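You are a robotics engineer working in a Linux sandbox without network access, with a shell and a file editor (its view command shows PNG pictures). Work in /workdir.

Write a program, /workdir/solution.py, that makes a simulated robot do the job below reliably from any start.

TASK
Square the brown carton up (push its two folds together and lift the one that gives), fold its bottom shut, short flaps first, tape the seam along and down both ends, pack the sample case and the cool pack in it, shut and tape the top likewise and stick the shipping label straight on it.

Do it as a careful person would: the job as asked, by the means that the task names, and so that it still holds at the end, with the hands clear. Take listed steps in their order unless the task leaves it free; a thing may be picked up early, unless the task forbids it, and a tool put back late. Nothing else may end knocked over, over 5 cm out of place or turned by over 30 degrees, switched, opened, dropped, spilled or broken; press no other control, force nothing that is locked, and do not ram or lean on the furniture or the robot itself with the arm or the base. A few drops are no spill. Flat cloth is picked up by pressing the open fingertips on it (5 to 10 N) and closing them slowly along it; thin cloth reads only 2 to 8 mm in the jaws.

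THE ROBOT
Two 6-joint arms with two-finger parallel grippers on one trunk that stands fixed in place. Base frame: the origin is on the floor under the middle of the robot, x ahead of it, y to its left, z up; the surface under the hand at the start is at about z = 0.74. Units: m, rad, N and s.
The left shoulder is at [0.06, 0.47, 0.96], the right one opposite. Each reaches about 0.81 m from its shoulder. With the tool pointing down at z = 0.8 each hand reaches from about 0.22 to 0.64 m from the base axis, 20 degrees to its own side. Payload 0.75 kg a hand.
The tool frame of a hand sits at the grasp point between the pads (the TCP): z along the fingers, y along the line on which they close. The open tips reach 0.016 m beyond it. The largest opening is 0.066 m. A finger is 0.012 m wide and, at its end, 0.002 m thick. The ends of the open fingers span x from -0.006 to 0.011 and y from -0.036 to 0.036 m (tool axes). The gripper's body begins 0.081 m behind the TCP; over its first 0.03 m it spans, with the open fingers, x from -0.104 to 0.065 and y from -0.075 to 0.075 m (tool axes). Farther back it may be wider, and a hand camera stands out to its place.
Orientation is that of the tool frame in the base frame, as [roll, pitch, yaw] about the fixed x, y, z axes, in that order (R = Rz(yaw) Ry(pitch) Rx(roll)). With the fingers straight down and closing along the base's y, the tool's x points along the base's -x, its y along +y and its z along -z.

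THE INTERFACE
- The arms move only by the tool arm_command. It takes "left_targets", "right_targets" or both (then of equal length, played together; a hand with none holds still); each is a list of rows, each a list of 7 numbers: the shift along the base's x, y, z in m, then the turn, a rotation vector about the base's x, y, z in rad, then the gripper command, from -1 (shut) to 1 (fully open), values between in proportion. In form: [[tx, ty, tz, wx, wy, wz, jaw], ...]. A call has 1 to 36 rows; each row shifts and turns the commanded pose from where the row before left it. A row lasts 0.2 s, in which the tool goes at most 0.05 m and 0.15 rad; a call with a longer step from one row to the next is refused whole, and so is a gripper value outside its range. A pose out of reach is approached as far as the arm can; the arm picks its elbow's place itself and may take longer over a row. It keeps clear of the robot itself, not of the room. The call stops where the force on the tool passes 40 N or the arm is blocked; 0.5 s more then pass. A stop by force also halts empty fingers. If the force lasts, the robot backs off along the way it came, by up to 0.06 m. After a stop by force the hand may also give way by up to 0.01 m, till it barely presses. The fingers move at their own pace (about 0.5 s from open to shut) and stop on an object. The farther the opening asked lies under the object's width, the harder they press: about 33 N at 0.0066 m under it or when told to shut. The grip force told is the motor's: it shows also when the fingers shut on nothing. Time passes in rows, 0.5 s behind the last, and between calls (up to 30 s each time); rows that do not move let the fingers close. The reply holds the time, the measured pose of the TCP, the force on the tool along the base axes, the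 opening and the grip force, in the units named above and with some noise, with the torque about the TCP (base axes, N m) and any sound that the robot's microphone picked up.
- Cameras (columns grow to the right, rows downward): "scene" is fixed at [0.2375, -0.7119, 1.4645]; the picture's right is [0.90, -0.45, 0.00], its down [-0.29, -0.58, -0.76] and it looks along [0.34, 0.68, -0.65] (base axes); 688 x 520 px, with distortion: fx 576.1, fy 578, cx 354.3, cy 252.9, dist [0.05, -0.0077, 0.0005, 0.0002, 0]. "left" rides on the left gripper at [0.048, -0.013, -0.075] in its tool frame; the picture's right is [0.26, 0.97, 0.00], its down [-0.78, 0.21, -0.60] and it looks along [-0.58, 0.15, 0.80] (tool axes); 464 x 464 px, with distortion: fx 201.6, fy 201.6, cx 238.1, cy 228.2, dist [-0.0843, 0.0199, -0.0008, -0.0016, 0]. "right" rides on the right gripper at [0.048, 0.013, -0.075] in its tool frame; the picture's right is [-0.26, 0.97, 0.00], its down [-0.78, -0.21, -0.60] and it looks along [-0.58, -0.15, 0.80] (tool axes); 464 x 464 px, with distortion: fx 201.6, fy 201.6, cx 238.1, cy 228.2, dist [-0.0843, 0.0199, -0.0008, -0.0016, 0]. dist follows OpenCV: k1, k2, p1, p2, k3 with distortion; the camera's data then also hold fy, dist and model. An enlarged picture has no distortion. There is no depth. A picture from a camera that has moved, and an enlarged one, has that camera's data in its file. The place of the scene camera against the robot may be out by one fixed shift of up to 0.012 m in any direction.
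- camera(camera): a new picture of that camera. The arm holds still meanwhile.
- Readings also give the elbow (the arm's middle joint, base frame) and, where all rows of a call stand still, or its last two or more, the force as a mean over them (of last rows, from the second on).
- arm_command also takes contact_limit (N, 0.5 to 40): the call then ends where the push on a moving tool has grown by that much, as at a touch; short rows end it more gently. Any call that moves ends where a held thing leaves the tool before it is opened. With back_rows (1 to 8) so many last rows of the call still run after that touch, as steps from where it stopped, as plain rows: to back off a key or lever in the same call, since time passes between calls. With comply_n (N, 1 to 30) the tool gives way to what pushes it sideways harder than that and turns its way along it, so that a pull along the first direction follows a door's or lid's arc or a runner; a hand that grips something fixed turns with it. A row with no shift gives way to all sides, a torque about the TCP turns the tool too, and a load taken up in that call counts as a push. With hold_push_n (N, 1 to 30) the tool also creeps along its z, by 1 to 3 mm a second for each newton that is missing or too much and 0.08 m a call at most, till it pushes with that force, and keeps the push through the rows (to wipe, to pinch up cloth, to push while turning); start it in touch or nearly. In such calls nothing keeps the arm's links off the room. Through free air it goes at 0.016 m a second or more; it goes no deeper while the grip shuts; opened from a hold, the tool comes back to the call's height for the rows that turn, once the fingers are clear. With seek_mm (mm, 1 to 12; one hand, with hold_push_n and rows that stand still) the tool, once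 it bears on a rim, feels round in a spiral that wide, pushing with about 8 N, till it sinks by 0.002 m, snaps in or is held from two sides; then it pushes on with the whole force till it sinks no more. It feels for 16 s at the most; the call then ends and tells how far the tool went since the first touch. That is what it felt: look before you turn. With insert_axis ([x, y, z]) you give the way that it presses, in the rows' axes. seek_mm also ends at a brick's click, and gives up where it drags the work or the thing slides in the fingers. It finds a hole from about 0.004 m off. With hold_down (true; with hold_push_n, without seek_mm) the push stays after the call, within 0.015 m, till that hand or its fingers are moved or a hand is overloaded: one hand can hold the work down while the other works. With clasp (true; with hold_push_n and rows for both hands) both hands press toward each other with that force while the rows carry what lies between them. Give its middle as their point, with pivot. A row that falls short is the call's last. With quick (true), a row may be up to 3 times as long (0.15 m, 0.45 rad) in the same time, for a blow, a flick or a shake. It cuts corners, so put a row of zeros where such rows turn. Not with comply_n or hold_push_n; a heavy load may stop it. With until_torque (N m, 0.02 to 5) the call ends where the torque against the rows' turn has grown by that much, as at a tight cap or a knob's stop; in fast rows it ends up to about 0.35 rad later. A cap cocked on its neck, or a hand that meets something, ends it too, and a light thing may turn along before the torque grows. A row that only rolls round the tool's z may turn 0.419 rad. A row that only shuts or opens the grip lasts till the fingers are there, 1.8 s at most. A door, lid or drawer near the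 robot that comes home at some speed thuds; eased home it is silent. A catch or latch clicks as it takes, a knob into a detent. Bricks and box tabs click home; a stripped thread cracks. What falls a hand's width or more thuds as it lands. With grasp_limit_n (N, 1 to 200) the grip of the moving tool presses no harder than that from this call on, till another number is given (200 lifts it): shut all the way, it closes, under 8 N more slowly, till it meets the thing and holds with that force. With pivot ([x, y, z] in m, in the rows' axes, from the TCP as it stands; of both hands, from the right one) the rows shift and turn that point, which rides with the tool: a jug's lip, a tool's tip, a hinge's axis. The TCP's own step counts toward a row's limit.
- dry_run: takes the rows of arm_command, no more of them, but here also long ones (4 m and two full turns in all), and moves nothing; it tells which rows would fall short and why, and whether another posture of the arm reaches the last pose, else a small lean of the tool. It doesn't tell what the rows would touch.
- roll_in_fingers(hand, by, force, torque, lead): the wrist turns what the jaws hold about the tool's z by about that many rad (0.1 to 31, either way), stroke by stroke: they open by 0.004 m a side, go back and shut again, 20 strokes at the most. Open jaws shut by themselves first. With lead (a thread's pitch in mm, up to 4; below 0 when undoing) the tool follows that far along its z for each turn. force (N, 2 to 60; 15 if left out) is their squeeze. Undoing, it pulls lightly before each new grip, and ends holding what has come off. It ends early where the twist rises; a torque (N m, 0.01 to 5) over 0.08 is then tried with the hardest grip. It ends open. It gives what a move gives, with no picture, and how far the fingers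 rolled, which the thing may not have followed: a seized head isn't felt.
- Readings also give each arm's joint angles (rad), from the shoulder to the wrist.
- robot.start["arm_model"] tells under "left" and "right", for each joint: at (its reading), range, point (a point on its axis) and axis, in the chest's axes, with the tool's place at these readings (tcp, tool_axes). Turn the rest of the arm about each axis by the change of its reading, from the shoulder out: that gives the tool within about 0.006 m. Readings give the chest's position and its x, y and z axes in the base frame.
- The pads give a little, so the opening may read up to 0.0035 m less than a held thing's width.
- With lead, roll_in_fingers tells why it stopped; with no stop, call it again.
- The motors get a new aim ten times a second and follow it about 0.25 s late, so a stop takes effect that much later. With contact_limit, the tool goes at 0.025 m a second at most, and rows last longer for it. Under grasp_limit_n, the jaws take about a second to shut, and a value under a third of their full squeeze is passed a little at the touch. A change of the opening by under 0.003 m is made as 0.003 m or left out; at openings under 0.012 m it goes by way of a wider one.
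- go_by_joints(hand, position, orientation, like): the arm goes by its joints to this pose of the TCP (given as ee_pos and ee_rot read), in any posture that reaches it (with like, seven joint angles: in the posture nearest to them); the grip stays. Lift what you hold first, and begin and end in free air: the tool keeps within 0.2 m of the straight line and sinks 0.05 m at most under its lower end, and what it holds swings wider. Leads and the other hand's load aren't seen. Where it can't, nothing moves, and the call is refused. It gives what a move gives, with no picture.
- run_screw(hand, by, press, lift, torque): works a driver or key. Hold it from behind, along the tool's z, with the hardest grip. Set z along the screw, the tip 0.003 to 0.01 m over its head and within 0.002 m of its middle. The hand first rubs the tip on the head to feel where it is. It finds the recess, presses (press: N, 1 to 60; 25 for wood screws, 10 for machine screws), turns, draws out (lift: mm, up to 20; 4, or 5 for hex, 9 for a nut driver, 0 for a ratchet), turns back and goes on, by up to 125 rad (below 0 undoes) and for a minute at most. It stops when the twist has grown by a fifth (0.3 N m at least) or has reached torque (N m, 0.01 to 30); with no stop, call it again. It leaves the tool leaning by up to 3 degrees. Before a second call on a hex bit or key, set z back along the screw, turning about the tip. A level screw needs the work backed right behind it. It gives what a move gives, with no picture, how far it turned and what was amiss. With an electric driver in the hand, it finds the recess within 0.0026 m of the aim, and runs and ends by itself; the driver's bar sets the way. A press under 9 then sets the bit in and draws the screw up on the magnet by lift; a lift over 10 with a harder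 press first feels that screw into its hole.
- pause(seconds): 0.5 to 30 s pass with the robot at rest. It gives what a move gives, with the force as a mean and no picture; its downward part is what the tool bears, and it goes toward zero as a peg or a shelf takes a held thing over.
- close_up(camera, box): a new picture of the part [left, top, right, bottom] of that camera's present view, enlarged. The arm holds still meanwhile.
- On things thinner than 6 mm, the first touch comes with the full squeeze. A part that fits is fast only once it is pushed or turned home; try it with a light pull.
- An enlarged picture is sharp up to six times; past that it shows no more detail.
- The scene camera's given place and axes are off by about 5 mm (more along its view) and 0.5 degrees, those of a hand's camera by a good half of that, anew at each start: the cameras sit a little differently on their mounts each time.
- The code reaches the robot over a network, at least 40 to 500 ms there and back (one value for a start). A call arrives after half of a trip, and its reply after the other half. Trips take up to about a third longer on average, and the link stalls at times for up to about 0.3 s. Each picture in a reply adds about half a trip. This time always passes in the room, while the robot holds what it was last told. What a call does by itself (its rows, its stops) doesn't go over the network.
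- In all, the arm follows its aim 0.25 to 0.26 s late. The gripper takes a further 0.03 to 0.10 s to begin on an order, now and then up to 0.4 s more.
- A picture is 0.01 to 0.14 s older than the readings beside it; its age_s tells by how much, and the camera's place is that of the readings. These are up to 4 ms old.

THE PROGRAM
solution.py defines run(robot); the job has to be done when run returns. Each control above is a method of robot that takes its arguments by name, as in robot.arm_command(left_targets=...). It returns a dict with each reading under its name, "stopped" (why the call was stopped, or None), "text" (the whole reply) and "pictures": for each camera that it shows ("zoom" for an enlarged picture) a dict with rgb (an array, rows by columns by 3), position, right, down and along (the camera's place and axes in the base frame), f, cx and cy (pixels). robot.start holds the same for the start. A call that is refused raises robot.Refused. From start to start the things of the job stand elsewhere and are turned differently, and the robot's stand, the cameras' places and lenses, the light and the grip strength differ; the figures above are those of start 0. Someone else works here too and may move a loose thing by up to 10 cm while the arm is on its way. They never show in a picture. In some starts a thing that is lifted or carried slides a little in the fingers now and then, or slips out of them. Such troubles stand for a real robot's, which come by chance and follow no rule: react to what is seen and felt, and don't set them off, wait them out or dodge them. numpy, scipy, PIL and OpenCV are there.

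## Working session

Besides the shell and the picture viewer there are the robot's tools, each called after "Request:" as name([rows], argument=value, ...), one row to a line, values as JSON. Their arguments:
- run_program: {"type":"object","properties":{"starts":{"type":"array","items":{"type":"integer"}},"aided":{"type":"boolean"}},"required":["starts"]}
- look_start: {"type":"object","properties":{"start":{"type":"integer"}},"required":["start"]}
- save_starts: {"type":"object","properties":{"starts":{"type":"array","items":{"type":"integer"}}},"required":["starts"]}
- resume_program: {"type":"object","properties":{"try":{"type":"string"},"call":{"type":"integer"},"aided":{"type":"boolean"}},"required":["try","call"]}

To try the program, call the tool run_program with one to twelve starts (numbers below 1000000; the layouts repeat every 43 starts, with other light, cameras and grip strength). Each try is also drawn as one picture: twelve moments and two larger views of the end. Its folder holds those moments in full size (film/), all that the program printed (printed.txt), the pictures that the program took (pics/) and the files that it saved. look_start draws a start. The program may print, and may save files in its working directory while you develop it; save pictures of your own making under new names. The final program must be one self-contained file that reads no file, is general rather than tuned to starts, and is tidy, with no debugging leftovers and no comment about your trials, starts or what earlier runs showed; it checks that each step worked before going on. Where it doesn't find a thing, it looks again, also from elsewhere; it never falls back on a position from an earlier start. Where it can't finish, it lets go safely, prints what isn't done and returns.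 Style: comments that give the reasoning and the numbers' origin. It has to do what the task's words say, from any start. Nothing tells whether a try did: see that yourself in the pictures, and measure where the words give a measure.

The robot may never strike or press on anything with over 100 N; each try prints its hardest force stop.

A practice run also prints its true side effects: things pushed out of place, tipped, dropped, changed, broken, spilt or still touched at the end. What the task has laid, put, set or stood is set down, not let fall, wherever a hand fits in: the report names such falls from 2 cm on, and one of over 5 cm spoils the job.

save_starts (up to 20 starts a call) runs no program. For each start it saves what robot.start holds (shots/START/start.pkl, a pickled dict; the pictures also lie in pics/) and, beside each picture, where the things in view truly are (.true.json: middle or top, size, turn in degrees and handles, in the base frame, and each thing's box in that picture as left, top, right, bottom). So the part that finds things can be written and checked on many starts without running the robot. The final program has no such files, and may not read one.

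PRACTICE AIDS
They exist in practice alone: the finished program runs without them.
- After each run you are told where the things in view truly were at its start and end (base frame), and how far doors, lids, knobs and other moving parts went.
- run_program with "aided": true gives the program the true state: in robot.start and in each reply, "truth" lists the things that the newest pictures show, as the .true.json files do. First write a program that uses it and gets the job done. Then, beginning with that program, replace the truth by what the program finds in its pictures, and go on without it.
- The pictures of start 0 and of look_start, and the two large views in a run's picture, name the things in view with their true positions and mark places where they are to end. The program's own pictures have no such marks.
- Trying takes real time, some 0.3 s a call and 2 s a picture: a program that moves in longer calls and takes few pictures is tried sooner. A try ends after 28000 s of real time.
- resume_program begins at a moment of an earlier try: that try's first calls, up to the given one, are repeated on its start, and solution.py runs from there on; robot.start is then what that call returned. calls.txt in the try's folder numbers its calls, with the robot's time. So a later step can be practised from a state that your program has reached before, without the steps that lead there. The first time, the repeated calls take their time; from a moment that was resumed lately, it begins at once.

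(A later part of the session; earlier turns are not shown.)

```bash
cd /workdir; cat src/60_flaps.py src/65_packing.py src/70_tape.py src/75_label.py src/85_job.py
```

```text
# ---------------------------------------------------------------- folding the flaps
# Poses are in the axes of the carton's rim. A flap springs back by four tenths of the angle that it was folded to.

LONG_FLAP = dict(left=LEFT, right=RIGHT)


def on_flap(flap, angle, radius, R, force=0, gap=0, aside=ZERO, face=1):
    """Shut fingertips on the outer (1) or inner face of a flap that is folded in by an angle, at a radius from its hinge."""
    n, a = OUTWARD[flap], rad(angle)
    hinge = n * REACH[flap] - BOARD * Z * (flap in (NEAR, FAR)) + aside
    along, out = Z * np.cos(a) - n * np.sin(a), face * (n * np.cos(a) + Z * np.sin(a))
    return touching(hinge + radius * along + out * (BOARD / 2 + gap), out, R, SHUT, -force * out)


def folding_force(angle):
    """A crease resists with up to 0.3 N m."""
    return np.interp(angle, (-20, 10, 40, 100, 137), (1, 2, 3.5, 5, 7))


def from_end(flap, tilt, angle, gap=0):
    """Near its hinge the finger takes a short flap all the way down while the gripper stays outside the long flaps."""
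    R = lean(np.interp(angle, (60, 128), (48, tilt)), 180 * (flap == FAR))
    return on_flap(flap, angle, np.interp(angle, (30, 90), (0.045, 0.033)), R, 1.2 * folding_force(angle) * (not gap), gap)


def on_near_flap(azimuth, angle, gap=0):
    """The sample case stops this flap at 116 degrees."""
    angle = min(angle, 116)
    return on_flap(NEAR, angle, 0.045, lean(48, azimuth, -1), folding_force(angle) * (not gap), gap, 0.02 * Y)


def on_far_flap(tilt, angle, gap=0):
    R = lean(np.interp(angle, (0, 70), (tilt, 15)), 90) @ rz(-SQUARE)
    return on_flap(FAR, angle, 0.045, R, folding_force(angle) * (not gap), gap)


def on_long_flap(h, azimuth, angle, gap=0):
    R = lean(np.interp(angle, (-35, 90), (55, 40)), azimuth)
    return on_flap(LONG_FLAP[h], angle, np.interp(angle, (0, 90), (0.062, 0.05)), R, folding_force(angle) * (not gap), gap, -0.01 * X)


class FlapWork(CartonWork):

    def on_rim(self, **ways):
        return {h: [self.carton.rim @ pose for pose in way] for h, way in ways.items()}

    def splay(self):
        """Bend the long flaps outward: the gripper is wider than the room between them."""
        carton = self.carton

        def inside(h, R, angle, radius, force=0, gap=0):
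            return on_flap(LONG_FLAP[h], -angle, radius, R, force, gap, -0.045 * X, face=-1)

        def way(h, R):
            return [inside(h, R, *s) for s in ((0, 0.12, 0, 0.022), (0, 0.06, 0, 0.022), (10, 0.06, 1, 0.008), (30, 0.058, 2),
                                               (50, 0.055, 2), (68, 0.055, 3), (50, 0.06), (35, 0.07, 0, 0.005), (25, 0.14))]

        leans = dict(left=[(36, -65), (42, -65), (36, -50), (26, -65), (32, -90)], right=[(30, 90), (36, 75)])
        chosen = self.approach(carton, lambda: carton.rim, **{h: {c: way(h, lean(*c)) for c in leans[h]} for h in HANDS})
        ways = self.on_rim(**{h: way(h, lean(*chosen[h])) for h in HANDS})
        self.settle({h: ways[h][:2] for h in HANDS}, step=0.012)
        self.move({h: ways[h][2:6] for h in HANDS}, step=0.008)
        self.pause(6)
        self.move({h: ways[h][6:] for h in HANDS}, step=0.015)
        carton.expect(upper=((0, 0, -32, -32), (3, 3, 15, 15)))
        self.find(carton)
        if carton.upper[LEFT:].max() > -15:
            raise Trouble('a long flap has not been bent outward')

    def fold_short_flaps(self, on, choices, aside):
        """Both at once, so that the pushes cancel, and as deep as they go, so that they stay nearly shut.
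        Tells the ways off them."""
        carton = self.carton
        angles = (10, 25, 40, 55, 70, 85, 100, 115, 128, 138, 138)
        chosen = self.approach(carton, lambda: carton.rim, **{h: {
            c: [on[h](c, 0, 0.022).but(shift=aside[h]), on[h](c, 0, 0.022)] + [on[h](c, a) for a in angles[::3]] for c in choices[h]}
            for h in HANDS})
        self.settle(self.on_rim(**{h: [on[h](chosen[h], 0, 0.022)] for h in HANDS}))
        if not self.bear(self.on_rim(**{h: [on[h](chosen[h], a) for a in angles] for h in HANDS}), 5):
            raise Trouble('a short flap jams')
        return self.on_rim(**{h: [on[h](chosen[h], *s) for s in ((100, 0.001), (80, 0.01), (70, 0.03), (75, 0.09))] for h in HANDS})

    def fold_bottom_ends(self):
        """The long flaps pass over a short one only if that stays within 8 degrees of shut."""
        carton = self.carton
        self.bring(ASKEW, 0.025, 15)
        leaving = self.fold_short_flaps(dict(left=partial(from_end, NEAR), right=partial(from_end, FAR)),
                                        dict(left=(28, 31), right=(28, 31)), dict(left=V(-0.02, 0, 0.04), right=V(0.02, 0, 0.04)))
        self.pause(15)
        self.move(leaving, step=0.012)
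        carton.expect(corner=(90, 3), upper=((84, 84, 0, 0), (8, 8, 3, 3)))
        self.find(carton)
        if carton.upper[:LEFT].min() < 79:
            raise Trouble('a short flap stands open')

    def fold_long_flaps(self, hands, press):
        """Fold them shut and keep pressing on them. The hand that is not named holds the carton meanwhile."""
        carton = self.carton

        def way(h, azimuth):
            start = carton.upper[LONG_FLAP[h]]
            return [on_long_flap(h, azimuth, start, 0.05).but(shift=0.04 * Z), on_long_flap(h, azimuth, start, 0.02)] + [
                on_long_flap(h, azimuth, angle) for angle in np.linspace(start + 12, 88, 7)]

        azimuths = dict(left=(-75, -60), right=(90, 75))
        chosen = self.approach(carton, lambda: carton.rim, **{h: {a: way(h, a) for a in azimuths[h]} for h in hands})
        ways = self.on_rim(**{h: way(h, chosen[h]) for h in hands})
        self.settle({h: ways[h][1] for h in hands})
        if not self.bear({h: ways[h][2:] for h in hands}, 4):
            raise Trouble('a long flap jams')
        self.move(self.on_rim(**{h: [on_long_flap(h, chosen[h], 90).but(push=-press * Z)] for h in hands}), step=0.005)
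        for h in hands:
            if self.read(h).p[2] > self.goal(h).p[2] + 0.012:
                raise Trouble('the %s long flap does not shut' % h)
            carton.x[4 + LONG_FLAP[h]] = SQUARE

    def close_bottom(self):
        self.bring(BENCH)
        self.fold_long_flaps(HANDS, 8)
        self.leave_long_flaps()

    def close_top(self):
        """The near flap does not go deep enough to stay shut, so the left hand stays on it, and holds the carton by it."""
        carton = self.carton
        leaving = self.fold_short_flaps(dict(left=on_near_flap, right=on_far_flap), dict(left=(-18, -26, -35), right=(25, 32, 40)),
                                        dict(left=V(-0.02, 0.02, 0.04), right=V(0.005, -0.06, 0.04)))
        self.move(dict(left=self.goal('left').but(push=-18 * Z)), step=0.005)
        self.pause(15)
        self.move(dict(right=leaving['right']), step=0.012)
        carton.expect(upper=((110, 84, *carton.upper[LEFT:]), (5, 5, 5, 5)))
        self.fold_long_flaps(['right'], 15)
        self.move(dict(left=leaving['left']), step=0.012)
        self.fold_long_flaps(['left'], 8)
        self.leave_long_flaps()

    def leave_long_flaps(self):
        carton = self.carton
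        self.pause(10)
        self.move(self.on_rim(**{h: [on_long_flap(h, 82 * -self.arm[h].side, *s) for s in ((70, 0.001), (50, 0.001), (35, 0.06))]
                                 for h in HANDS}), step=0.012)
        carton.expect(corner=(90, 1), upper=((86, 86, 50, 50), (2, 2, 15, 15)))
        self.find(carton)
        if carton.upper[LEFT:].min() < 30:
            raise Trouble('a long flap stands open')
# ---------------------------------------------------------------- packing

# The left hand cannot reach into the carton and the right one not the tray, so things change hands on the table here.
RELAY = V(0.275, -0.11)
BEHIND_RELAY = placed(0.47, -0.135, TABLE, 0)
FLOOR = HEIGHT - 0.0065         # below the rim


class Packing(FlapWork):

    def hold(self, h, thing, grasp, weight=2.0, middle=ZERO, point=ZERO):
        arm = self.arm[h]
        arm.held, arm.load, arm.point = (thing, grasp), (weight, grasp.inv() @ middle), grasp.inv() @ point

    def release(self, h, width):
        arm = self.arm[h]
        arm.held, arm.load, arm.point = None, (0.0, ZERO), TIP * Z
        self.grip(h, jaw_for(width))

    def measure_held(self, h, spread):
        """See how the thing in a hand has slid and turned. spread: how far it may have, in the tool's axes."""
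        arm, view = self.arm[h], self.view(h)
        thing, grasp = arm.held
        fit = Fit(lambda d: thing.shape_at(view.carrier @ nudged(d) @ grasp.inv()), np.zeros(6), spread, [view],
                  (40, 30, 20, 12, 8, 5, 3), in_hand=True)
        if fit.share >= 0.5:
            grasp = grasp @ nudged(fit.x).inv()
            arm.held, arm.point = (thing, grasp), nudged(fit.x) @ arm.point
        return fit.share >= 0.5

    def carry(self, h, item, grasps, way, opening):
        """Take an item by one of the grasps, either way round, and set it down along a way."""
        def holding():
            if not 2 * item.half[1] - 0.006 < self.width(h) < 2 * item.half[1] + 0.004:
                self.release(h, 0.066)
                raise Trouble('the %s is not in the %s hand' % (item.name, h))

        options = {}
        for (k, grasp), turn in product(enumerate(grasps), (0, np.pi)):
            take = placed(0, 0, 0, turn) @ grasp.but(jaw=OPEN)
            options[k, turn] = [take.but(shift=0.08 * Z), take]
            if self.rate(h, [pose @ grasp for pose in way], [item, self.carton])[0] < 0:
                del options[k, turn]
        if not options:
            raise Trouble('the %s hand does not reach where the %s is to go' % (h, item.name))
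        k, turn = self.approach(item, lambda: item.pose, (h,), **{h: options})[h]
        item.x[2] += turn
        take = item.pose @ grasps[k].but(jaw=OPEN)
        self.settle({h: take.but(shift=0.035 * Z)})
        self.settle({h: take}, step=0.01)
        self.grip(h, SHUT, grasp_limit_n=20)
        holding()
        self.hold(h, item, grasps[k].but(jaw=SHUT))
        self.move({h: take.but(shift=0.035 * Z, jaw=SHUT)}, step=0.015)
        holding()
        self.travel(h, way[0] @ grasps[k], self.rate(h, [pose @ grasps[k] for pose in way], [self.carton])[1])
        holding()
        self.measure_held(h, (0.006, 0.0005, 0.006, 0.01, 0.15, 0.01))
        grasp = self.arm[h].held[1]
        self.settle({h: [pose @ grasp for pose in way[:-1]]}, step=0.015)
        self.bear({h: [way[-2].toward(way[-1], f) @ grasp for f in (0.5, 1)]}, 2)
        holding()
        self.release(h, opening)
        self.move({h: [pose @ grasp.but(jaw=jaw_for(opening)) for pose in way[-2::-1]]}, step=0.02)
        item.put(way[-1])

    def relay(self, item):
        goal = placed(*RELAY, TABLE + item.half[2], -SQUARE)
        self.rest('right')
        self.carry('left', item, [Pose((item.half[2] - 0.008) * Z, lean(tilt, 0, side)) for side in (-1, 1) for tilt in (25, 35, 45)],
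                   [goal.but(shift=z * Z) for z in (0.06, 0.02, 0)], 0.066)
        item.x[3] = TABLE
        self.rest('left')

    def stow(self, item, x, y, roll):
        """The fingers are thick, so the hand leans away from the wall that the item goes next to."""
        carton = self.carton
        self.find(carton)
        low = item.half[2] + item.half[1] * abs(np.sin(rad(roll))) - FLOOR
        way = [carton.rim @ Pose(V(x, y, low + z), rx(rad(roll)))
               for y, z, roll in ((-0.02, 0.18, max(0, roll)), (y, 0.045, roll), (y, 0, roll))]
        self.carry('right', item, [Pose((item.half[2] - 0.002) * Z, lean(0, 0, -1))], way, 0.06)
        item.x[3] = carton.rim.p[2] - FLOOR
        self.look(item, ('right',))
        self.things.remove(item)
# ---------------------------------------------------------------- taping
# The gun stands on its edge in the plane of the seam and is drawn toward the robot: up the far wall, along the top,
# down the near wall. Its slope is the angle of the handle from the upright, toward the far end.

GUN_GRASP = Pose(V(-0.042, -0.017, -0.008), lean(0, 0, -1), SHUT)
GUN_SLIP = (0.005, 0.0005, 0.003, 0.02, 0.1, 0.12)
WALL = LENGTH / 2 + BOARD + 0.0124      # where the roller's axis is when it touches a short wall


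def standing_up(lying, turn):
    """Poses that stand the gun on its edge while its nose rests on the table; lifted flat, it pivots in the fingers.
    A turn about the nose keeps the wrist off its limit."""
    nose, roller = Gun.roller - 0.029 * Z, drum(*Gun.roller[:2], 0.012, -0.029, 0.026)
    poses = [Pose(lying @ nose - R @ nose, R) for f in np.linspace(0, 1, 7)
             for R in [lying.R @ rz(rad(turn * f)) @ ry(rad(30 * f)) @ rx(rad(80 * f))]]
    return [pose.but(shift=(TABLE - (pose @ roller)[:, 2].min()) * Z) for pose in poses]


class Taping(Packing):

    def hold_gun(self, grasp, lifted):
        self.hold('right', self.gun, grasp, 3.0 if lifted else 2.0, 0.03 * X if lifted else grasp.p, Gun.roller)

    def take_gun(self):
        gun, take = self.gun, GUN_GRASP.but(jaw=jaw_for(0.05))
        ways = {turn: [gun.pose.inv() @ pose @ GUN_GRASP for pose in standing_up(gun.pose, turn)] for turn in (0, -15, -30, -45, -60)}
        self.gun_turn = self.approach(gun, lambda: gun.pose, ('right',), right={
            turn: [take.but(shift=0.1 * Z), take] + way[::2] + [way[-1].but(shift=0.1 * Z)] for turn, way in ways.items()})['right']
        self.settle(dict(right=[gun.pose @ take.but(shift=0.04 * Z), gun.pose @ take]), step=0.02)
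        self.grip('right', SHUT, grasp_limit_n=200)
        if not 0.017 < self.width('right') < 0.026:
            raise Trouble('the handle of the tape gun is not between the fingers')
        self.hold_gun(GUN_GRASP, False)
        self.move(dict(right=[gun.pose @ pose for pose in ways[self.gun_turn]]), step=0.02, turn=0.08)
        self.hold_gun(GUN_GRASP, True)
        self.move(dict(right=self.goal('right').but(shift=0.1 * Z)))
        self.measure_held('right', GUN_SLIP)

    def return_gun(self):
        gun, poses = self.gun, standing_up(self.gun.pose, self.gun_turn)[::-1]

        def way():
            return [pose @ self.arm['right'].held[1] for pose in [poses[0].but(shift=0.1 * Z)] + poses]

        self.travel('right', way()[0], self.rate('right', way())[1])
        self.measure_held('right', GUN_SLIP)
        way = way()
        self.settle(dict(right=way[1].but(shift=0.02 * Z)))
        self.move(dict(right=way[1]), step=0.005)
        self.hold_gun(self.arm['right'].held[1], False)
        self.move(dict(right=way[2:]), step=0.02, turn=0.08)
        self.release('right', 0.055)
        self.move(dict(right=self.goal('right').but(shift=0.1 * Z)))
        self.find(gun, ('right',))

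    def gun_at(self, x, z, slope, push=(0, 0), twist=0):
        """The tool's pose for the roller's axis at (x, z) from the rim. The handle gives in the fingers, so against
        a wall the hand twists on by some degrees. It makes up for a slip by turning only in the gun's plane."""
        grasp, rim = self.arm['right'].held[1], self.carton.rim
        seam = placed(*(rim @ V(x, 0, z)), np.clip(rim.yaw, rad(-5), 0))
        gun = ry(-rad(slope)) @ np.column_stack([-Z, X, -Y])
        R = seam.R @ gun @ rz(rotvec(grasp.R @ GUN_GRASP.R.T)[2]) @ GUN_GRASP.R
        return Pose(seam.p - R @ (grasp.inv() @ Gun.roller), rot(seam.R @ Y * rad(twist)) @ R, SHUT, seam.R @ V(push[0], 0, push[1]))

    def run_tape(self):
        carton, at = self.carton, self.gun_at
        tilt = 48 if carton.stance == 'legs' else 42

        def straddle(z, force=0, back=0):
            return tip_at(V(-0.078, 0, z + 0.006 * np.sin(rad(tilt))), lean(tilt, -28), OPEN, V(back, 0, -force))

        def beside(z, force=0, y=0.03):
            return tip_at(V(0.02, y, z + 0.0045), lean(48, -75, -1), SHUT, -force * Z)

        def go(step, **ways):
            if not self.move({**ways, **self.on_rim(**{h: ways[h] for h in ways if h == 'left'})}, step=step, turn=0.06):
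                raise Trouble('the tape gun is caught')

        # With a finger on each, the left hand holds the long flaps shut and the carton in its place.
        self.approach(carton, lambda: carton.rim, ('scene', 'left'), left={0: [straddle(0.1), straddle(0)]})
        self.settle(self.on_rim(left=[straddle(0.055)]))
        go(0.005, left=[straddle(z, force) for z, force in ((0.025, 3), (0.012, 6), (0.003, 8), (0.002, 14))])
        if self.read('left').p[2] > self.goal('left').p[2] + 0.008:
            raise Trouble('the long flaps do not shut')
        carton.expect(upper=(90, 1))
        self.look(carton, ('scene', 'left'))
        way = [at(0.145, -0.04, -10).but(shift=-0.1 * Y), at(0.14, -0.05, -10), at(WALL, -0.05, -10, twist=20), at(WALL, 0, -10, twist=20), at(0.1, 0.014, -3),
               at(-0.035, 0.014, 5), at(-0.1, 0.014, 47), at(-0.125, -0.06, 55, twist=-20), at(-WALL, -0.06, 28)]
        self.travel('right', way[0], self.rate('right', way, [carton])[1])
        self.settle(dict(right=[at(0.142, -0.055, -10), at(0.133, -0.05, -10)]), step=0.015)
        self.measure_held('right', GUN_SLIP)
        twist = np.interp(self.reply['right_gripper_force'], (20, 26, 33), (17, 10, 5))
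        go(0.005, right=[at(WALL, -0.05, -10), at(WALL, -0.05, -10, (-4, 0), twist)], left=[straddle(0.002, 14), straddle(0.002, 14, 3)])
        go(0.005, right=[at(WALL, 0.001, -10, (-4, 0), twist + 2)])
        # The roller cannot climb round an edge under load, so it is lifted round.
        go(0.005, right=[at(WALL, 0.003, -10), at(WALL, 0.02, -5)], left=[straddle(0.002, 14)])
        self.measure_held('right', GUN_SLIP)
        self.settle(dict(right=at(0.1, 0.02, -3)))
        go(0.004, right=[at(0.1, 0.014, -3), at(0.098, 0.014, -3, (-1, -7))])
        go(0.008, right=[at(0.07, 0.014, 5, (0, -7)), at(-0.035, 0.014, 5, (0, -7))])
        # The tape holds the flaps now; the left hand makes way and holds the carton from the side.
        self.move(self.on_rim(left=[straddle(0.002), straddle(0.04), straddle(0.08).but(shift=0.14 * Y, jaw=SHUT)]))
        go(0.008, right=[at(-0.07, 0.014, 25, (0, -7)), at(-0.095, 0.014, 40, (0, -6), -twist / 2)])
        way = self.on_rim(left=[beside(0.08, y=0.12), beside(0.02), beside(0)])['left']
        self.travel('left', way[0], self.rate('left', way, [carton])[1])
        self.settle(dict(left=way[1]))
        go(0.005, left=[beside(0.002), beside(0.002, 16)])
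        go(0.004, right=[at(-0.104, 0.014, 40, (0, -6), -twist / 2)])
        go(0.005, right=[at(-0.106, 0.018, 43), at(-0.13, 0.016, 55)])
        self.measure_held('right', GUN_SLIP)
        go(0.005, right=[at(-0.128, -0.005, 55), at(-WALL, -0.007, 55), at(-WALL, -0.008, 55, (4, 0), -twist)])
        go(0.005, right=[at(-WALL, -0.06, 55, (4, 0), -twist)])
        # Raising the handle brings the blade against the wall.
        for slope in (42, 36, 30, 25, 20):
            if not self.heard('snap'):
                go(0.03, right=[at(-WALL, -0.06, slope, (3, 0), 2 - twist)])
        self.move(dict(right=[at(-0.15, -0.05, 30), at(-0.15, 0.1, 25)]), step=0.015)
        self.move(self.on_rim(left=[beside(0.002), beside(0.03), beside(0.1, y=0.15)]))


# ---------------------------------------------------------------- the label

def label_pinch(pitch, azimuth):
    """The left fingers above and below the label's near left corner, which overhangs the feeder."""
    return Pose(V(-0.049, 0.038, 0), lean(90 - pitch, azimuth) @ rz(SQUARE), SHUT)


class Labelling(Taping):

    def peel_label(self):
        label = self.label

        def way(pitch, azimuth):
            pinch = label_pinch(pitch, azimuth).but(jaw=jaw_for(0.03))
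            back = pinch.but(shift=-0.04 * pinch.R[:, 2])
            return [back.but(shift=0.06 * Z), back, pinch] + [
                pinch.but(shift=V(x, 0, z), jaw=SHUT) for x, z in ((-0.005, 0.012), (-0.015, 0.03), (-0.03, 0.07), (-0.04, 0.11))]

        pitch, self.azimuth = self.approach(label, lambda: label.pose, ('scene', 'left'), left={
            (p, a): way(p, a) for a in (-75, -60, -45, -30) for p in (10, 16, 22)})['left']
        way = [label.pose @ pose for pose in way(pitch, self.azimuth)]
        self.settle(dict(left=way[1]))
        self.settle(dict(left=way[2]), step=0.01)
        self.grip('left', SHUT, grasp_limit_n=20)
        self.move(dict(left=way[3:]), step=0.006)

    def stick_label(self):
        carton, pinch = self.carton, label_pinch(4, self.azimuth)
        self.find(carton)
        place = carton.rim @ placed(0, 0.02, BOARD / 2, 0)

        def held(x, z):
            return place @ pinch.but(shift=V(x, 0, z))

        def dab(x, y, z, force=0):
            return place @ tip_at(V(x, y, z + 0.002), lean(30, 90), SHUT, -force * Z)

        self.travel('left', held(0.013, 0.09), self.rate('left', [held(0.013, 0.09), held(0, 0.014)], [carton])[1])
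        self.settle(dict(left=held(0.013, 0.05)))
        # The far end droops and lands first; drawing back as the hand sinks lays the rest without a buckle.
        self.move(dict(left=[held(0.012, 0.036), held(0.005, 0.025), held(0.001, 0.014)]), step=0.004)
        self.travel('right', dab(0.045, 0, 0.06), self.rate('right', [dab(0.045, 0, 0.06), dab(0.045, 0, 0), dab(-0.045, 0, 0)], [carton])[1])
        self.settle(dict(right=dab(0.045, 0, 0.015)))
        self.move(dict(right=[dab(0.045, 0, 0), dab(0.045, 0, 0, 6)]), step=0.005)
        self.grip('left', jaw_for(0.012))
        pose = self.goal('left')
        self.move(dict(left=[pose.but(shift=-0.05 * pose.R[:, 2]), pose.but(shift=0.05 * Z - 0.1 * pose.R[:, 2])]), step=0.008)
        # Stroking would drag the carton along, so the label is dabbed down strip by strip.
        self.move(dict(right=[dab(x, 0, z, force) for x in np.linspace(0.045, -0.05, 7)
                              for z, force in ((0.008, 0), (0, 0), (0, 6), (0, 0), (0.008, 0))][3:] + [dab(-0.05, -0.05, 0.08)]), step=0.008)


class Job(Labelling):
    def steps(self):
        tape = [('take gun', self.take_gun), ('tape', self.run_tape), ('return gun', self.return_gun)]
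        return [('find the things', self.survey), ('square the carton', self.square), ('turn it bottom up', self.bottom_up),
                ('short flaps', self.fold_bottom_ends), ('long flaps', self.close_bottom), *tape,
                ('tip', self.stand_up, 'end'), ('stand up', self.stand_up, 'over'), ('make room', self.bring, BEHIND_RELAY),
                ('splay', self.splay),
                ('relay pack', self.relay, self.pack), ('stow pack', self.stow, self.pack, -0.015, 0.037, 18),
                ('relay case', self.relay, self.case), ('stow case', self.stow, self.case, -0.025, -0.028, -8),
                ('place it', self.bring, placed(*BENCH.p, 0)), ('fold the top shut', self.close_top), *tape,
                ('peel', self.peel_label), ('stick', self.stick_label), ('rest', self.rest, *HANDS)]
```

```bash
cd /workdir; cat dev/debug.py; cat dev/lib.py; cat mk.sh rs.sh logs.sh short.sh; cat dev/dry.py; cat /tmp/x.py
```

```text
# ======== debug harness
import sys, pickle, time, types, os, io, traceback
np.set_printoptions(precision=3, suppress=True, linewidth=200)
_m=sys.modules.setdefault('sol',types.ModuleType('sol'))
def _register():
    for k,v in list(globals().items()):
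        if isinstance(v,type) and k[0].isupper() and v.__module__==Pose.__module__ and k!='Rotation': setattr(_m,k,v)
    for v in list(vars(_m).values()):
        if isinstance(v,type): v.__module__='sol'
def mm(v): return re.sub(r' +',' ',str(np.round(np.asarray(v)*1e3).astype(int))).replace('[ ','[')
def ints(v): return re.sub(r' +',' ',str(np.round(np.asarray(v)).astype(int))).replace('[ ','[')
NAMES={'carton':'brown carton','tape gun':'red tape gun'}
class DJob(Job):
    verbose=False
    def __init__(s,robot):
        s.n=0; s.T={}; s.fresh={}; s.npic=0; s.hist=[]; s.note(robot.start); super().__init__(robot)
    def note(s,r):
        if r.get('truth') is not None and (r.get('truth') or not s.fresh):
            s.fresh={t['name'].replace('brown carton ',''):t for t in r['truth']}; s.T.update(s.fresh)
    def state(s): return {k:v for k,v in s.__dict__.items() if k not in('robot','hist','verbose')}|{'reply':{k:v for k,v in s.reply.items() if k!='pictures'}}
    def call(s,name,**k):
        r=super().call(name,**k); s.n+=1; s.note(r)
        s.hist.append((s.n,name,k,{a:b for a,b in r.items() if a not in('pictures','truth')}))
        if name in('camera','close_up'): s.npic+=1
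        why=(r.get('stopped') or '')+' '.join(l for l in r['text'].split('\n') if 'out of reach' in l)
        if why and 'as was asked' not in why: print('  STOP',s.n,why[:160])
        for l in r['text'].split('\n'):
            if 'heard' in l and 'rip' not in l: print('  [%d]'%s.n,l[:100])
        return r
    def move(s,ways,**k):
        r=super().move(ways,**k)
        if s.verbose and k.get('step')!=.048: s.show('mv',['right'] if 'right' in ways and s.arm['right'].held else list(ways))
        return r
    def errors(s,thing):
        t=s.T.get(NAMES.get(thing.name,thing.name))
        if not t: return ''
        if thing is s.carton:
            if thing.stance=='tube': return 'e%s %.1f'%(mm(thing.x[:2]-t['centre'][:2]),deg(wrap(thing.x[2]-rad(t['yaw']))))+' | '+s.flaps()
            try: l,r=[V(*s.T[k+' wall']['centre']) for k in HANDS]
            except KeyError: return ''
            return 'e%s %.1f'%(mm(thing.pose.p-(l+r)/2),deg(wrap(thing.x[2]-np.arctan2(*(r-l)[1::-1]),np.pi)))+' | '+s.flaps()
        return 'e%s %.1f'%(mm(thing.pose.p-t['centre']),deg(wrap(thing.x[2]-rad(t['yaw']+90*(thing is s.label)),np.pi)))
    def flaps(s):
        o=''
        for k,t in sorted(s.T.items()):
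            if 'now' in t and abs(t['now'])>=1 and k not in ('right wall','left wall'): o+=''.join(w[0] for w in k.split()[:2])+':%d '%(t['now'] if k!='back wall' else 180-t['now'])
        return o
    def measure(s,thing,views,*a,**k):
        FITS.clear(); t0=time.process_time(); ok=super().measure(thing,views,*a,**k); f=FITS[-1] if FITS else None
        x=thing.x
        print('  [%d] %s %s %s'%(s.n,'saw' if ok else 'MISSED',thing.name,''.join(w.eye.name[0] for w in views)),' '.join('%.2f/%d'%(f.share,f.met) for f in FITS),
              (mm(x[:2])+' %.0f '%deg(x[2])+(ints(deg(x[3:8]))+' ' if thing is s.carton else '')+s.errors(thing)) if ok else '')
        LOOKS.append(pickle.dumps(dict(n=s.n,ok=ok,thing=thing,fit=f,pictures=[(w.eye.name,w.n,w.q) for w in views],optics=s.optics,T=s.T)))
        return ok
    def view(s,name):
        w=super().view(name); w.n=s.n; return w
    def rate(s,h,way,skip=()):
        r=super().rate(h,way,skip); s.last_rate=getattr(s,'last_rate',[])[-30:]+[r[0]]; return r
    def approach(s,thing,origin,cameras=CAMERAS,**o):
        c=super().approach(thing,origin,cameras,**o)
        print('  approach',{h[0]:(k,int(100*s.rate(h,[origin()@p for p in o[h][k]],[thing])[0])) for h,k in c.items()}); return c
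    def roller(s):
        a=s.arm['right']; T=s.read('right'); G=T@a.held[1].inv(); K=s.carton.rim
        o='est%s s%.0f'%(mm(K.inv()@(G@Gun.roller)),deg(np.arctan2(G.R[0,0],-G.R[2,0])))
        g=s.fresh.get('red tape gun')
        try:
            c=V(*g['centre']); d=unit(V(*g['handles'][0])-c); w=-T.R[:,2]; w=unit(w-d*(w@d)); e=np.cross(w,d); u=-.984*d+.178*e; v=-.178*d-.984*e
            l,r=[V(*s.T[k+' wall']['centre']) for k in HANDS]; Kt=Pose((l+r)/2+HEIGHT/2*Z,K.R)
            o+=' true%s s%.0f'%(mm(Kt.inv()@(c+Gun.roller[0]*u+Gun.roller[1]*v)),deg(np.arctan2(u[0],-u[2])))
        except (KeyError,TypeError): pass
        return o+' F%s T%.2f w%.0f'%(ints(s.force('right')),V(*s.reply['right_wrist_torque'])@T.R[:,2],1e3*s.width('right'))
    def measure_held(s,h,*a,**k):
        ok=super().measure_held(h,*a,**k); f=FITS[-1]; th,g=s.arm[h].held
        print('  [%d] held %.2f/%d d%s %s'%(s.n,f.share,f.met,mm(f.x[:3]),ints(deg(f.x[3:]))),s.roller() if th is s.gun else ''); return ok
    def pic(s,cam='scene'): return s.call('camera',camera=cam)['pictures'][cam]
    def zoom_at(s,p,half=0.2):
        c=SCENE[0]; d=np.asarray(p)-c['position']; z=d@c['along']
        u=c['cx']+c['f']*(d@c['right'])/z; v=c['cy']+c['f']*(d@c['down'])/z; w=half*c['f']/z
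        try: s.call('close_up',camera='scene',box=[int(b) for b in (max(0,u-w*1.33),max(0,v-w),min(688,u+w*1.33),min(520,v+w))])
        except s.robot.Refused: pass
    def show(s,tag='',hands=HANDS):
        o='  [%d] %s'%(s.n,tag)
        if hands==['right'] and s.arm['right'].held and s.arm['right'].held[0] is s.gun: return print(o,s.roller(),'rip'*s.heard('rip'))
        for h in hands:
            r=s.read(h); g=s.goal(h); o+=' |%s%s e%s F%s w%.0f'%(h[0],mm(r.p),mm(r.p-g.p),ints(s.force(h)),1e3*s.width(h))
        c=s.fresh.get('brown carton')
        print(o,('C%s y%d t%s '%(mm(c['centre']),c['yaw'],c['tilt'])+s.flaps()) if c else '')
FITS=[]; LOOKS=[]; SCENE=[]
_fit=Fit.__init__
def _init(self,*a,**k): _fit(self,*a,**k); FITS.append(self)
Fit.__init__=_init
RESUME=None; UNTIL=99; VERBOSE=(); SNAP=(7,8,9,13,15,17,20,22,23)
def extra(b):
    if UNTIL<99: return
    for h in HANDS:
        for k in range(2): b.view_from_elsewhere(h,b.carton.pose.p,.25)
        b.rest(h)
def run(robot):
    cv2.setNumThreads(1); sys.stdout=open('log.txt','w',buffering=1); _register(); states={}; first=0
    if RESUME:
        old=pickle.load(open(f'/workdir/runs/{RESUME[0]}/states.pkl','rb')); first=RESUME[1]
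        states={k:v for k,v in old.items() if k=='scene' or k<first}; SCENE.append(old['scene'])
        b=DJob.__new__(DJob); b.__dict__.update(pickle.loads(old[first])); b.robot=robot; b.hist=[]; b.npic=0
    else:
        b=DJob(robot); SCENE.append({k:v for k,v in robot.start['pictures']['scene'].items() if k!='rgb'})
    states['scene']=SCENE[0]; t0=time.time()
    try:
        for i,(what,step,*args) in enumerate(b.steps()):
            if i<first: continue
            states[i]=pickle.dumps(b.state()); print('== %d %s (call %d, t %.0f, real %.0f)'%(i,what,b.n,b.reply['t'],time.time()-t0))
            if i>=UNTIL: break
            b.verbose=i in VERBOSE; step(*args); b.verbose=False
            if i in SNAP: b.zoom_at(b.carton.pose.p,.15)
        else:
            states[i+1]=pickle.dumps(b.state()); print('== %d ALL DONE (call %d, t %.0f, real %.0f)'%(i+1,b.n,b.reply['t'],time.time()-t0))
        extra(b)
    except Trouble as e:
        print('TROUBLE',b.n,e,np.round(getattr(b,'last_rate',[])[-6:],2)); b.show(); b.pic(); b.pic('left'); b.pic('right')
    except Exception: print('CRASH',traceback.format_exc()[-900:])
    finally:
        pickle.dump(b.hist,open('hist.pkl','wb')); pickle.dump(states,open('states.pkl','wb')); pickle.dump(LOOKS,open('looks.pkl','wb'))
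import pickle,sys,glob,json,time
from PIL import Image
for f in sorted(glob.glob('/workdir/src/[1-8]*.py')): exec(open(f).read())
np.set_printoptions(precision=2, suppress=True, linewidth=200)
sys.path.insert(0,'/workdir/dev')
from lay import truth
def states(run):
    S=pickle.load(open(f'/workdir/runs/{run}/states.pkl','rb')); return {k:pickle.loads(v) for k,v in S.items()}
def P_(v): return Pose(*v[1:])
def raw(rep,h): return Pose(rep[h+'_ee_pos'], Rotation.from_euler('xyz', rep[h+'_ee_rot']).as_matrix())
def load(f):
    c=json.load(open(f[:-4]+'.json')); c={k:(np.array(v) if isinstance(v,list) else v) for k,v in c.items()}
    c['rgb']=np.array(Image.open(f).convert('RGB')); return c
def shot(s): return pickle.load(open(f'/workdir/shots/{s}/start.pkl','rb'))
ST=shot(0)
TOLD={h:raw(ST,h).inv()@given_pose(ST['pictures'][h]) for h in HANDS}
def optics_of(st):
    arms={h:Arm(h) for h in HANDS}
    for h,a in arms.items(): a.q=np.delete(st[h+'_joint angles'],2); a.goal=raw(st,h).but(jaw=1)
    O=Optics(arms,{h:raw(st,h).inv()@given_pose(st['pictures'][h]) for h in HANDS})
    for n,p in st['pictures'].items(): View(O,n,p)
    return O
def run_views(run,O=None):
    """all pictures of a run: (call number, View, reply before)"""
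    S=states(run); H=pickle.load(open(f'/workdir/runs/{run}/hist.pkl','rb')); n0=max(S)-len(H)
    if O is None: O=optics_of({**S[0]['reply'],'pictures':{n:load(f'/workdir/runs/{run}/pics/000_{n}.png') for n in ('scene','left','right')}})
    F=[f for f in sorted(glob.glob(f'/workdir/runs/{run}/pics/*.png')) if '/000_' not in f]; out=[]
    for i,(name,k,r) in enumerate(H):
        if name in('camera','close_up'):
            f=F.pop(0); st=S[n0+i]
            for h in HANDS: O.eye[h].arm.q=np.delete(st['reply'][h+'_joint angles'],2)
            w=View(O,k['camera'],load(f)); w.n=n0+i+1; w.T=S[n0+i+1]['T']; w.file=f; w.reply=st['reply']; out.append(w)
    return O,out
def overlay(view,solids,k=1,crop=False,reach=3):
    im=cv2.resize((view.rgb*175).clip(0,255).astype(np.uint8),None,fx=k,fy=k)
    col,w,uv,out=view.outline(solids)
    for c in set(col):
        m=col==c; off,j=view.edges(c,uv[m],out[m],reach)
        for p,o,jj in zip(uv[m],off,j):
            cv2.circle(im,tuple((((p+.5)*k-.5)*8).astype(int).tolist()),9,(0,255,0) if abs(o)<2.5 else (255,0,255) if jj else (80,80,255),-1,cv2.LINE_AA,3)
    if crop and len(uv):
        c=(uv.min(0)+uv.max(0))/2*k; h=(uv.max(0)-uv.min(0)).max()*k*.6+8; im=cv2.getRectSubPix(im,(int(2*h),int(2*h)),tuple(map(float,c)))
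    return im
def sheet(ims,cols=4,w=400,labels=None):
    T=[]
    for i,im in enumerate(ims):
        f=w/max(im.shape[:2]); t=np.zeros((w,w,3),np.uint8); r=cv2.resize(im,None,fx=f,fy=f,interpolation=cv2.INTER_AREA)[:w,:w]; t[:r.shape[0],:r.shape[1]]=r
        if labels: cv2.putText(t,str(labels[i]),(3,14),0,.5,(255,255,0),1,cv2.LINE_AA)
        T.append(t)
    while len(T)%cols: T.append(T[0]*0)
    Image.fromarray(np.vstack([np.hstack(T[i:i+cols]) for i in range(0,len(T),cols)])).save('/workdir/pics/s.png')
PAL=dict(dim=(70,70,70),black=(0,0,0),card=(190,140,70),roll=(255,255,0),orange=(255,100,0),red=(200,0,0),blue=(0,100,255),white=(255,255,255))
def classes(view):
    im=np.full(view.rgb.shape,160,np.uint8)
    for k,c in PAL.items(): im[view.masks[k]>0]=c
    return im
def calibrated(s,pin=True):
    O,W=run_views(f'069_start{s}'); t=W[-1].T['brown carton']; g=V(*t['centre'][:2],rad(t['yaw']),rad(2))
    for h in HANDS:
        o=np.median([Fit(lambda v:fingers(w.carrier@Pose(v,np.eye(3)),.066),ZERO,[.003]*3,[w],(12,8,5,3,3),True).x for w in W if w.eye.name==h],0); O.eye[h].mount=O.eye[h].told.but(shift=-o)
    O.learn(Fit(tube,g,[1e-3,1e-3,.005,1e-4],W[:1]+W[3:],(30,30,20,12,8,5,3,3)))
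    for w in W: w.place()
    return O,W
def crop(w,p,half,im=None):
    uv,d=w.project(np.asarray(p)[None]); h=half*w.f[0]/d[0]
    return cv2.resize(cv2.getRectSubPix((w.rgb*175).clip(0,255).astype(np.uint8) if im is None else im,(int(2*h),int(2*h)),tuple(map(float,uv[0]))),(400,400),interpolation=cv2.INTER_CUBIC)
import types
def register():
    m=sys.modules.setdefault('sol',types.ModuleType('sol'))
    for k,v in list(globals().items()):
        if isinstance(v,type): setattr(m,k,v)
register()
def rundir(r): return glob.glob('/workdir/runs/'+r+'*')[0]
def looks(r): return [pickle.loads(l) for l in pickle.load(open(rundir(r)+'/looks.pkl','rb'))]
def hist(r): return pickle.load(open(rundir(r)+'/hist.pkl','rb'))
def state(r,i): return pickle.loads(pickle.load(open(rundir(r)+'/states.pkl','rb'))[i])
def pic_file(r,n):
    """file of the picture taken by call n"""
    F=[f for f in sorted(glob.glob(rundir(r)+'/pics/*.png'),key=lambda f:int(f.split('/')[-1].split('_')[0])) if '/000_' not in f]
    N=[m for m,name,k,_ in hist(r) if name in('camera','close_up')]
    return F[len(F)-len(N)+N.index(n)]
def look_views(r,l):
    O=l['optics']; W=[]
    for name,n,q in l['pictures']:
        if q is not None: O.eye[name].arm.q=q
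        W.append(View(O,name,load(pic_file(r,n))))
    return W
#!/bin/bash
cd /workdir; cat src/[1-8]*.py dev/debug.py "$@" > solution.py; python3 -m py_compile solution.py
#!/bin/bash
# rs.sh run step until [verbose steps]: build for a resume and print the call number
cd /workdir; R=$(basename runs/$1*); echo "RESUME=('$R',$2); UNTIL=$3; VERBOSE=($4,)" | sed 's/(,)/()/' > dev/cur.py; ./mk.sh dev/cur.py $5
grep -h "^== $2 " runs/$R/log.txt | tail -1; echo $R
#!/bin/bash
# logs of the newest run number; $1 = grep pattern
cd /workdir; N=$(basename $(./last.sh) | cut -d_ -f1); date +%T
for d in runs/${N}_*; do echo "#### $d"; grep -E "${1:-.}" $d/log.txt | cut -c1-${2:-220}; done
#!/bin/bash
/workdir/logs.sh "${1:-.}" ${2:-190} | sed 's/ w0//g; s/[a-z][bt]:\(89\|90\) //g; s/ t90//; s/bw:\(89\|90\|91\) //'
"""planning check without physics: python3 dev/dry.py [layouts]"""
exec(open('/workdir/dev/lib.py').read())
import traceback
KNOWN={4:{'brown carton':dict(centre=[.477,-.159],yaw=-106),'red tape gun':dict(centre=[.538,-.477],yaw=-17)},10:{'brown carton':dict(centre=[.45,-.08],yaw=-100)},13:{'red tape gun':dict(centre=[.439,-.53],yaw=-22)},17:{'red tape gun':dict(centre=[.491,-.506],yaw=-14)}}
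try: KNOWN.update(pickle.load(open('/workdir/dev/known.pkl','rb')))
except FileNotFoundError: pass
class Robot:
    class Refused(Exception): pass
    def __init__(s,st): s.start=st
class Dry(Job):
    def __init__(s,n):
        super().__init__(Robot(shot(n))); T={**truth(n),**KNOWN.get(n,{})}; c=T['brown carton']; s.notes=[]; s.calls=0; s.flips=0
        T.setdefault('red tape gun',dict(centre=[c['centre'][0]+.04,c['centre'][1]-.372],yaw=0))
        for th,k in ((s.carton,'brown carton'),(s.gun,'red tape gun'),(s.label,'shipping label'),(s.case,'sample case'),(s.pack,'cool pack')):
            th.x[:3]=*T[k]['centre'][:2],rad(T[k]['yaw']+90*(th is s.label)); th.seen=True
    def call(s,name,**k): s.calls+=1; s.flips+=name=='go_by_joints'; return dict(stopped=None,text='')
    def joints(s,h): return s.arm[h].q if s.arm[h].q is not None else super().joints(h)
    def read(s,h):
        p=s.arm[h].tool(s.arm[h].q); return p.but(shift=Z*max(0,TABLE-(p@V(0,0,TIP))[2]-(.0124 if h=='right' and s.goal(h).jaw==1 else 0)*-1)) if (p@V(0,0,TIP))[2]<TABLE+.012 else p
    def width(s,h): return .022 if getattr(s,'last',None) is s.gun else .051
    def heard(s,x): return True
    def view(s,name): s.calls+=1; return s
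    def measure(s,*a,**k): return True
    def measure_held(s,*a,**k): return True
    def taped(s,*a,**k): return True
    def survey(s):
        s.rest(*HANDS); s.furnish()
    def travel(s,h,pose,q=None):
        if q is not None and getattr(s,'rated',.25)<.1 and sys._getframe(1).f_code.co_name!='approach': s.notes.append('(%d)'%(100*s.rated))
        super().travel(h,pose,q)
    def rate(s,*a):
        r=super().rate(*a); s.rated=r[0]; return r
    def swing(s,h,qs,jaw):
        a=s.arm[h]
        if a.held and a.held[0] is s.gun:
            t=max(abs(np.cross(a.tool(q).R@a.load[1],Z)@a.tool(q).R[:,1]) for q in qs)
            if t>.032: s.notes.append('TQ%d'%(1e3*t))
        return super().swing(h,qs,jaw)
    def drag(s,spot): super().drag(spot)
    def approach(s,thing,origin,cameras=CAMERAS,**o):
        s.last=thing
        try: c=super().approach(thing,origin,cameras,**o)
        except Trouble:
            s.notes.append('!'+' '.join('%.2f'%max(s.rate(h,[origin()@p for p in w],[thing])[0] for w in o[h].values()) for h in o)); raise
        m=[100*s.rate(h,[origin()@p for p in o[h][k]],[thing])[0] for h,k in c.items()]
        if min(m)<7.5: s.notes.append('/'.join('%d'%x for x in m))
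        return c
def dry(n):
    b=Dry(n); t0=time.time()
    for what,step,*a in b.steps():
        k=len(b.notes)
        try: step(*a); b.notes+=['<'+what[:8]+'>']*(len(b.notes)>k)
        except Trouble as e: b.notes.append('TROUBLE %s: %s'%(what,e)); break
    return '%d: '%n+' '.join(b.notes) if b.notes else ''
if __name__=='__main__':
    from multiprocessing import Pool
    with Pool(2) as P:
        for l in P.imap(dry,[int(a) for a in sys.argv[1:]] or range(43)): l and print(l,flush=True)
def explain(b,h,way,skip=()):
    m,q=Job.rate(b,h,way,skip); arm=b.arm[h]; print('rate %.2f'%m)
    for p in way:
        q=arm.solve(p,q); P,r=b.cloud(h,q,-1 if p.jaw is None else p.jaw,False); names=['table','trunk','back','tray'][:len(b.fixtures)]; boxes=list(b.fixtures)
        for t in b.things:
            for x in t.bounds(): boxes.append(x); names.append(t.name)
        g=[]
        for K,half in boxes:
            d=np.abs((P-K.p)@K.R)-half; d=np.linalg.norm(np.maximum(d,0),axis=1)+np.minimum(d.max(1),0)-r; g.append((d.min(),d.argmin()))
        print(np.round(p.p,3),np.round(q,2),[(names[k],int(1e3*g[k][0]),int(g[k][1])) for k in np.argsort([x[0] for x in g])[:2]])
def upto(n,i):
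    b=Dry(n)
    for what,step,*a in b.steps()[:i]: step(*a)
    return b
exec(open('/workdir/dev/lib.py').read())
ims=[]
def held(hw,top,front,rr,ch=.002):
    c=V(*[(u,-.017+s*y,z) for u in(-.152,front) for s in(-1,1) for y,z in((hw-ch,top),(hw,top-ch),(hw,-top+ch),(hw-ch,-top))])
    return [('red',c),('red',drum(0.037, 0.009, rr, 0.0235, 0.0245))]
for run,i,ns in (('078',19,(458,462,475)),('077',19,(446,486)),('074',6,(157,170,174,189))):
    S=state(run,i); O=S['optics']; H={n:r for n,_,_,r in hist(run)}
    cams=[n for n,name,k,_ in hist(run) if name=='camera' and k['camera']=='right']
    for n in ns:
        n=min(cams,key=lambda m:abs(m-n)); w=View(O,'right',load(pic_file(run,n))); w.blank(fingers(w.carrier,H[n-1]['right_grip_width']))
        sh=lambda d:[(c,w.carrier@nudged(d[:6])@GUN_GRASP.inv()@p) for c,p in held(*d[6:])]
        f=Fit(sh,np.r_[np.zeros(6),.011,.015,-.025,.036],np.r_[GUN_SLIP,.002,.002,.002,.001],[w],(40, 30, 20, 12, 8, 5, 3,3), in_hand=True)
        print(run,n,'%.2f/%d'%(f.share,f.met),1e3*f.x[:3],deg(f.x[3:6]).round(1),1e3*f.x[6:]); ims.append(overlay(w,sh(f.x))[:,60:400])
sheet(ims,5,280)
```

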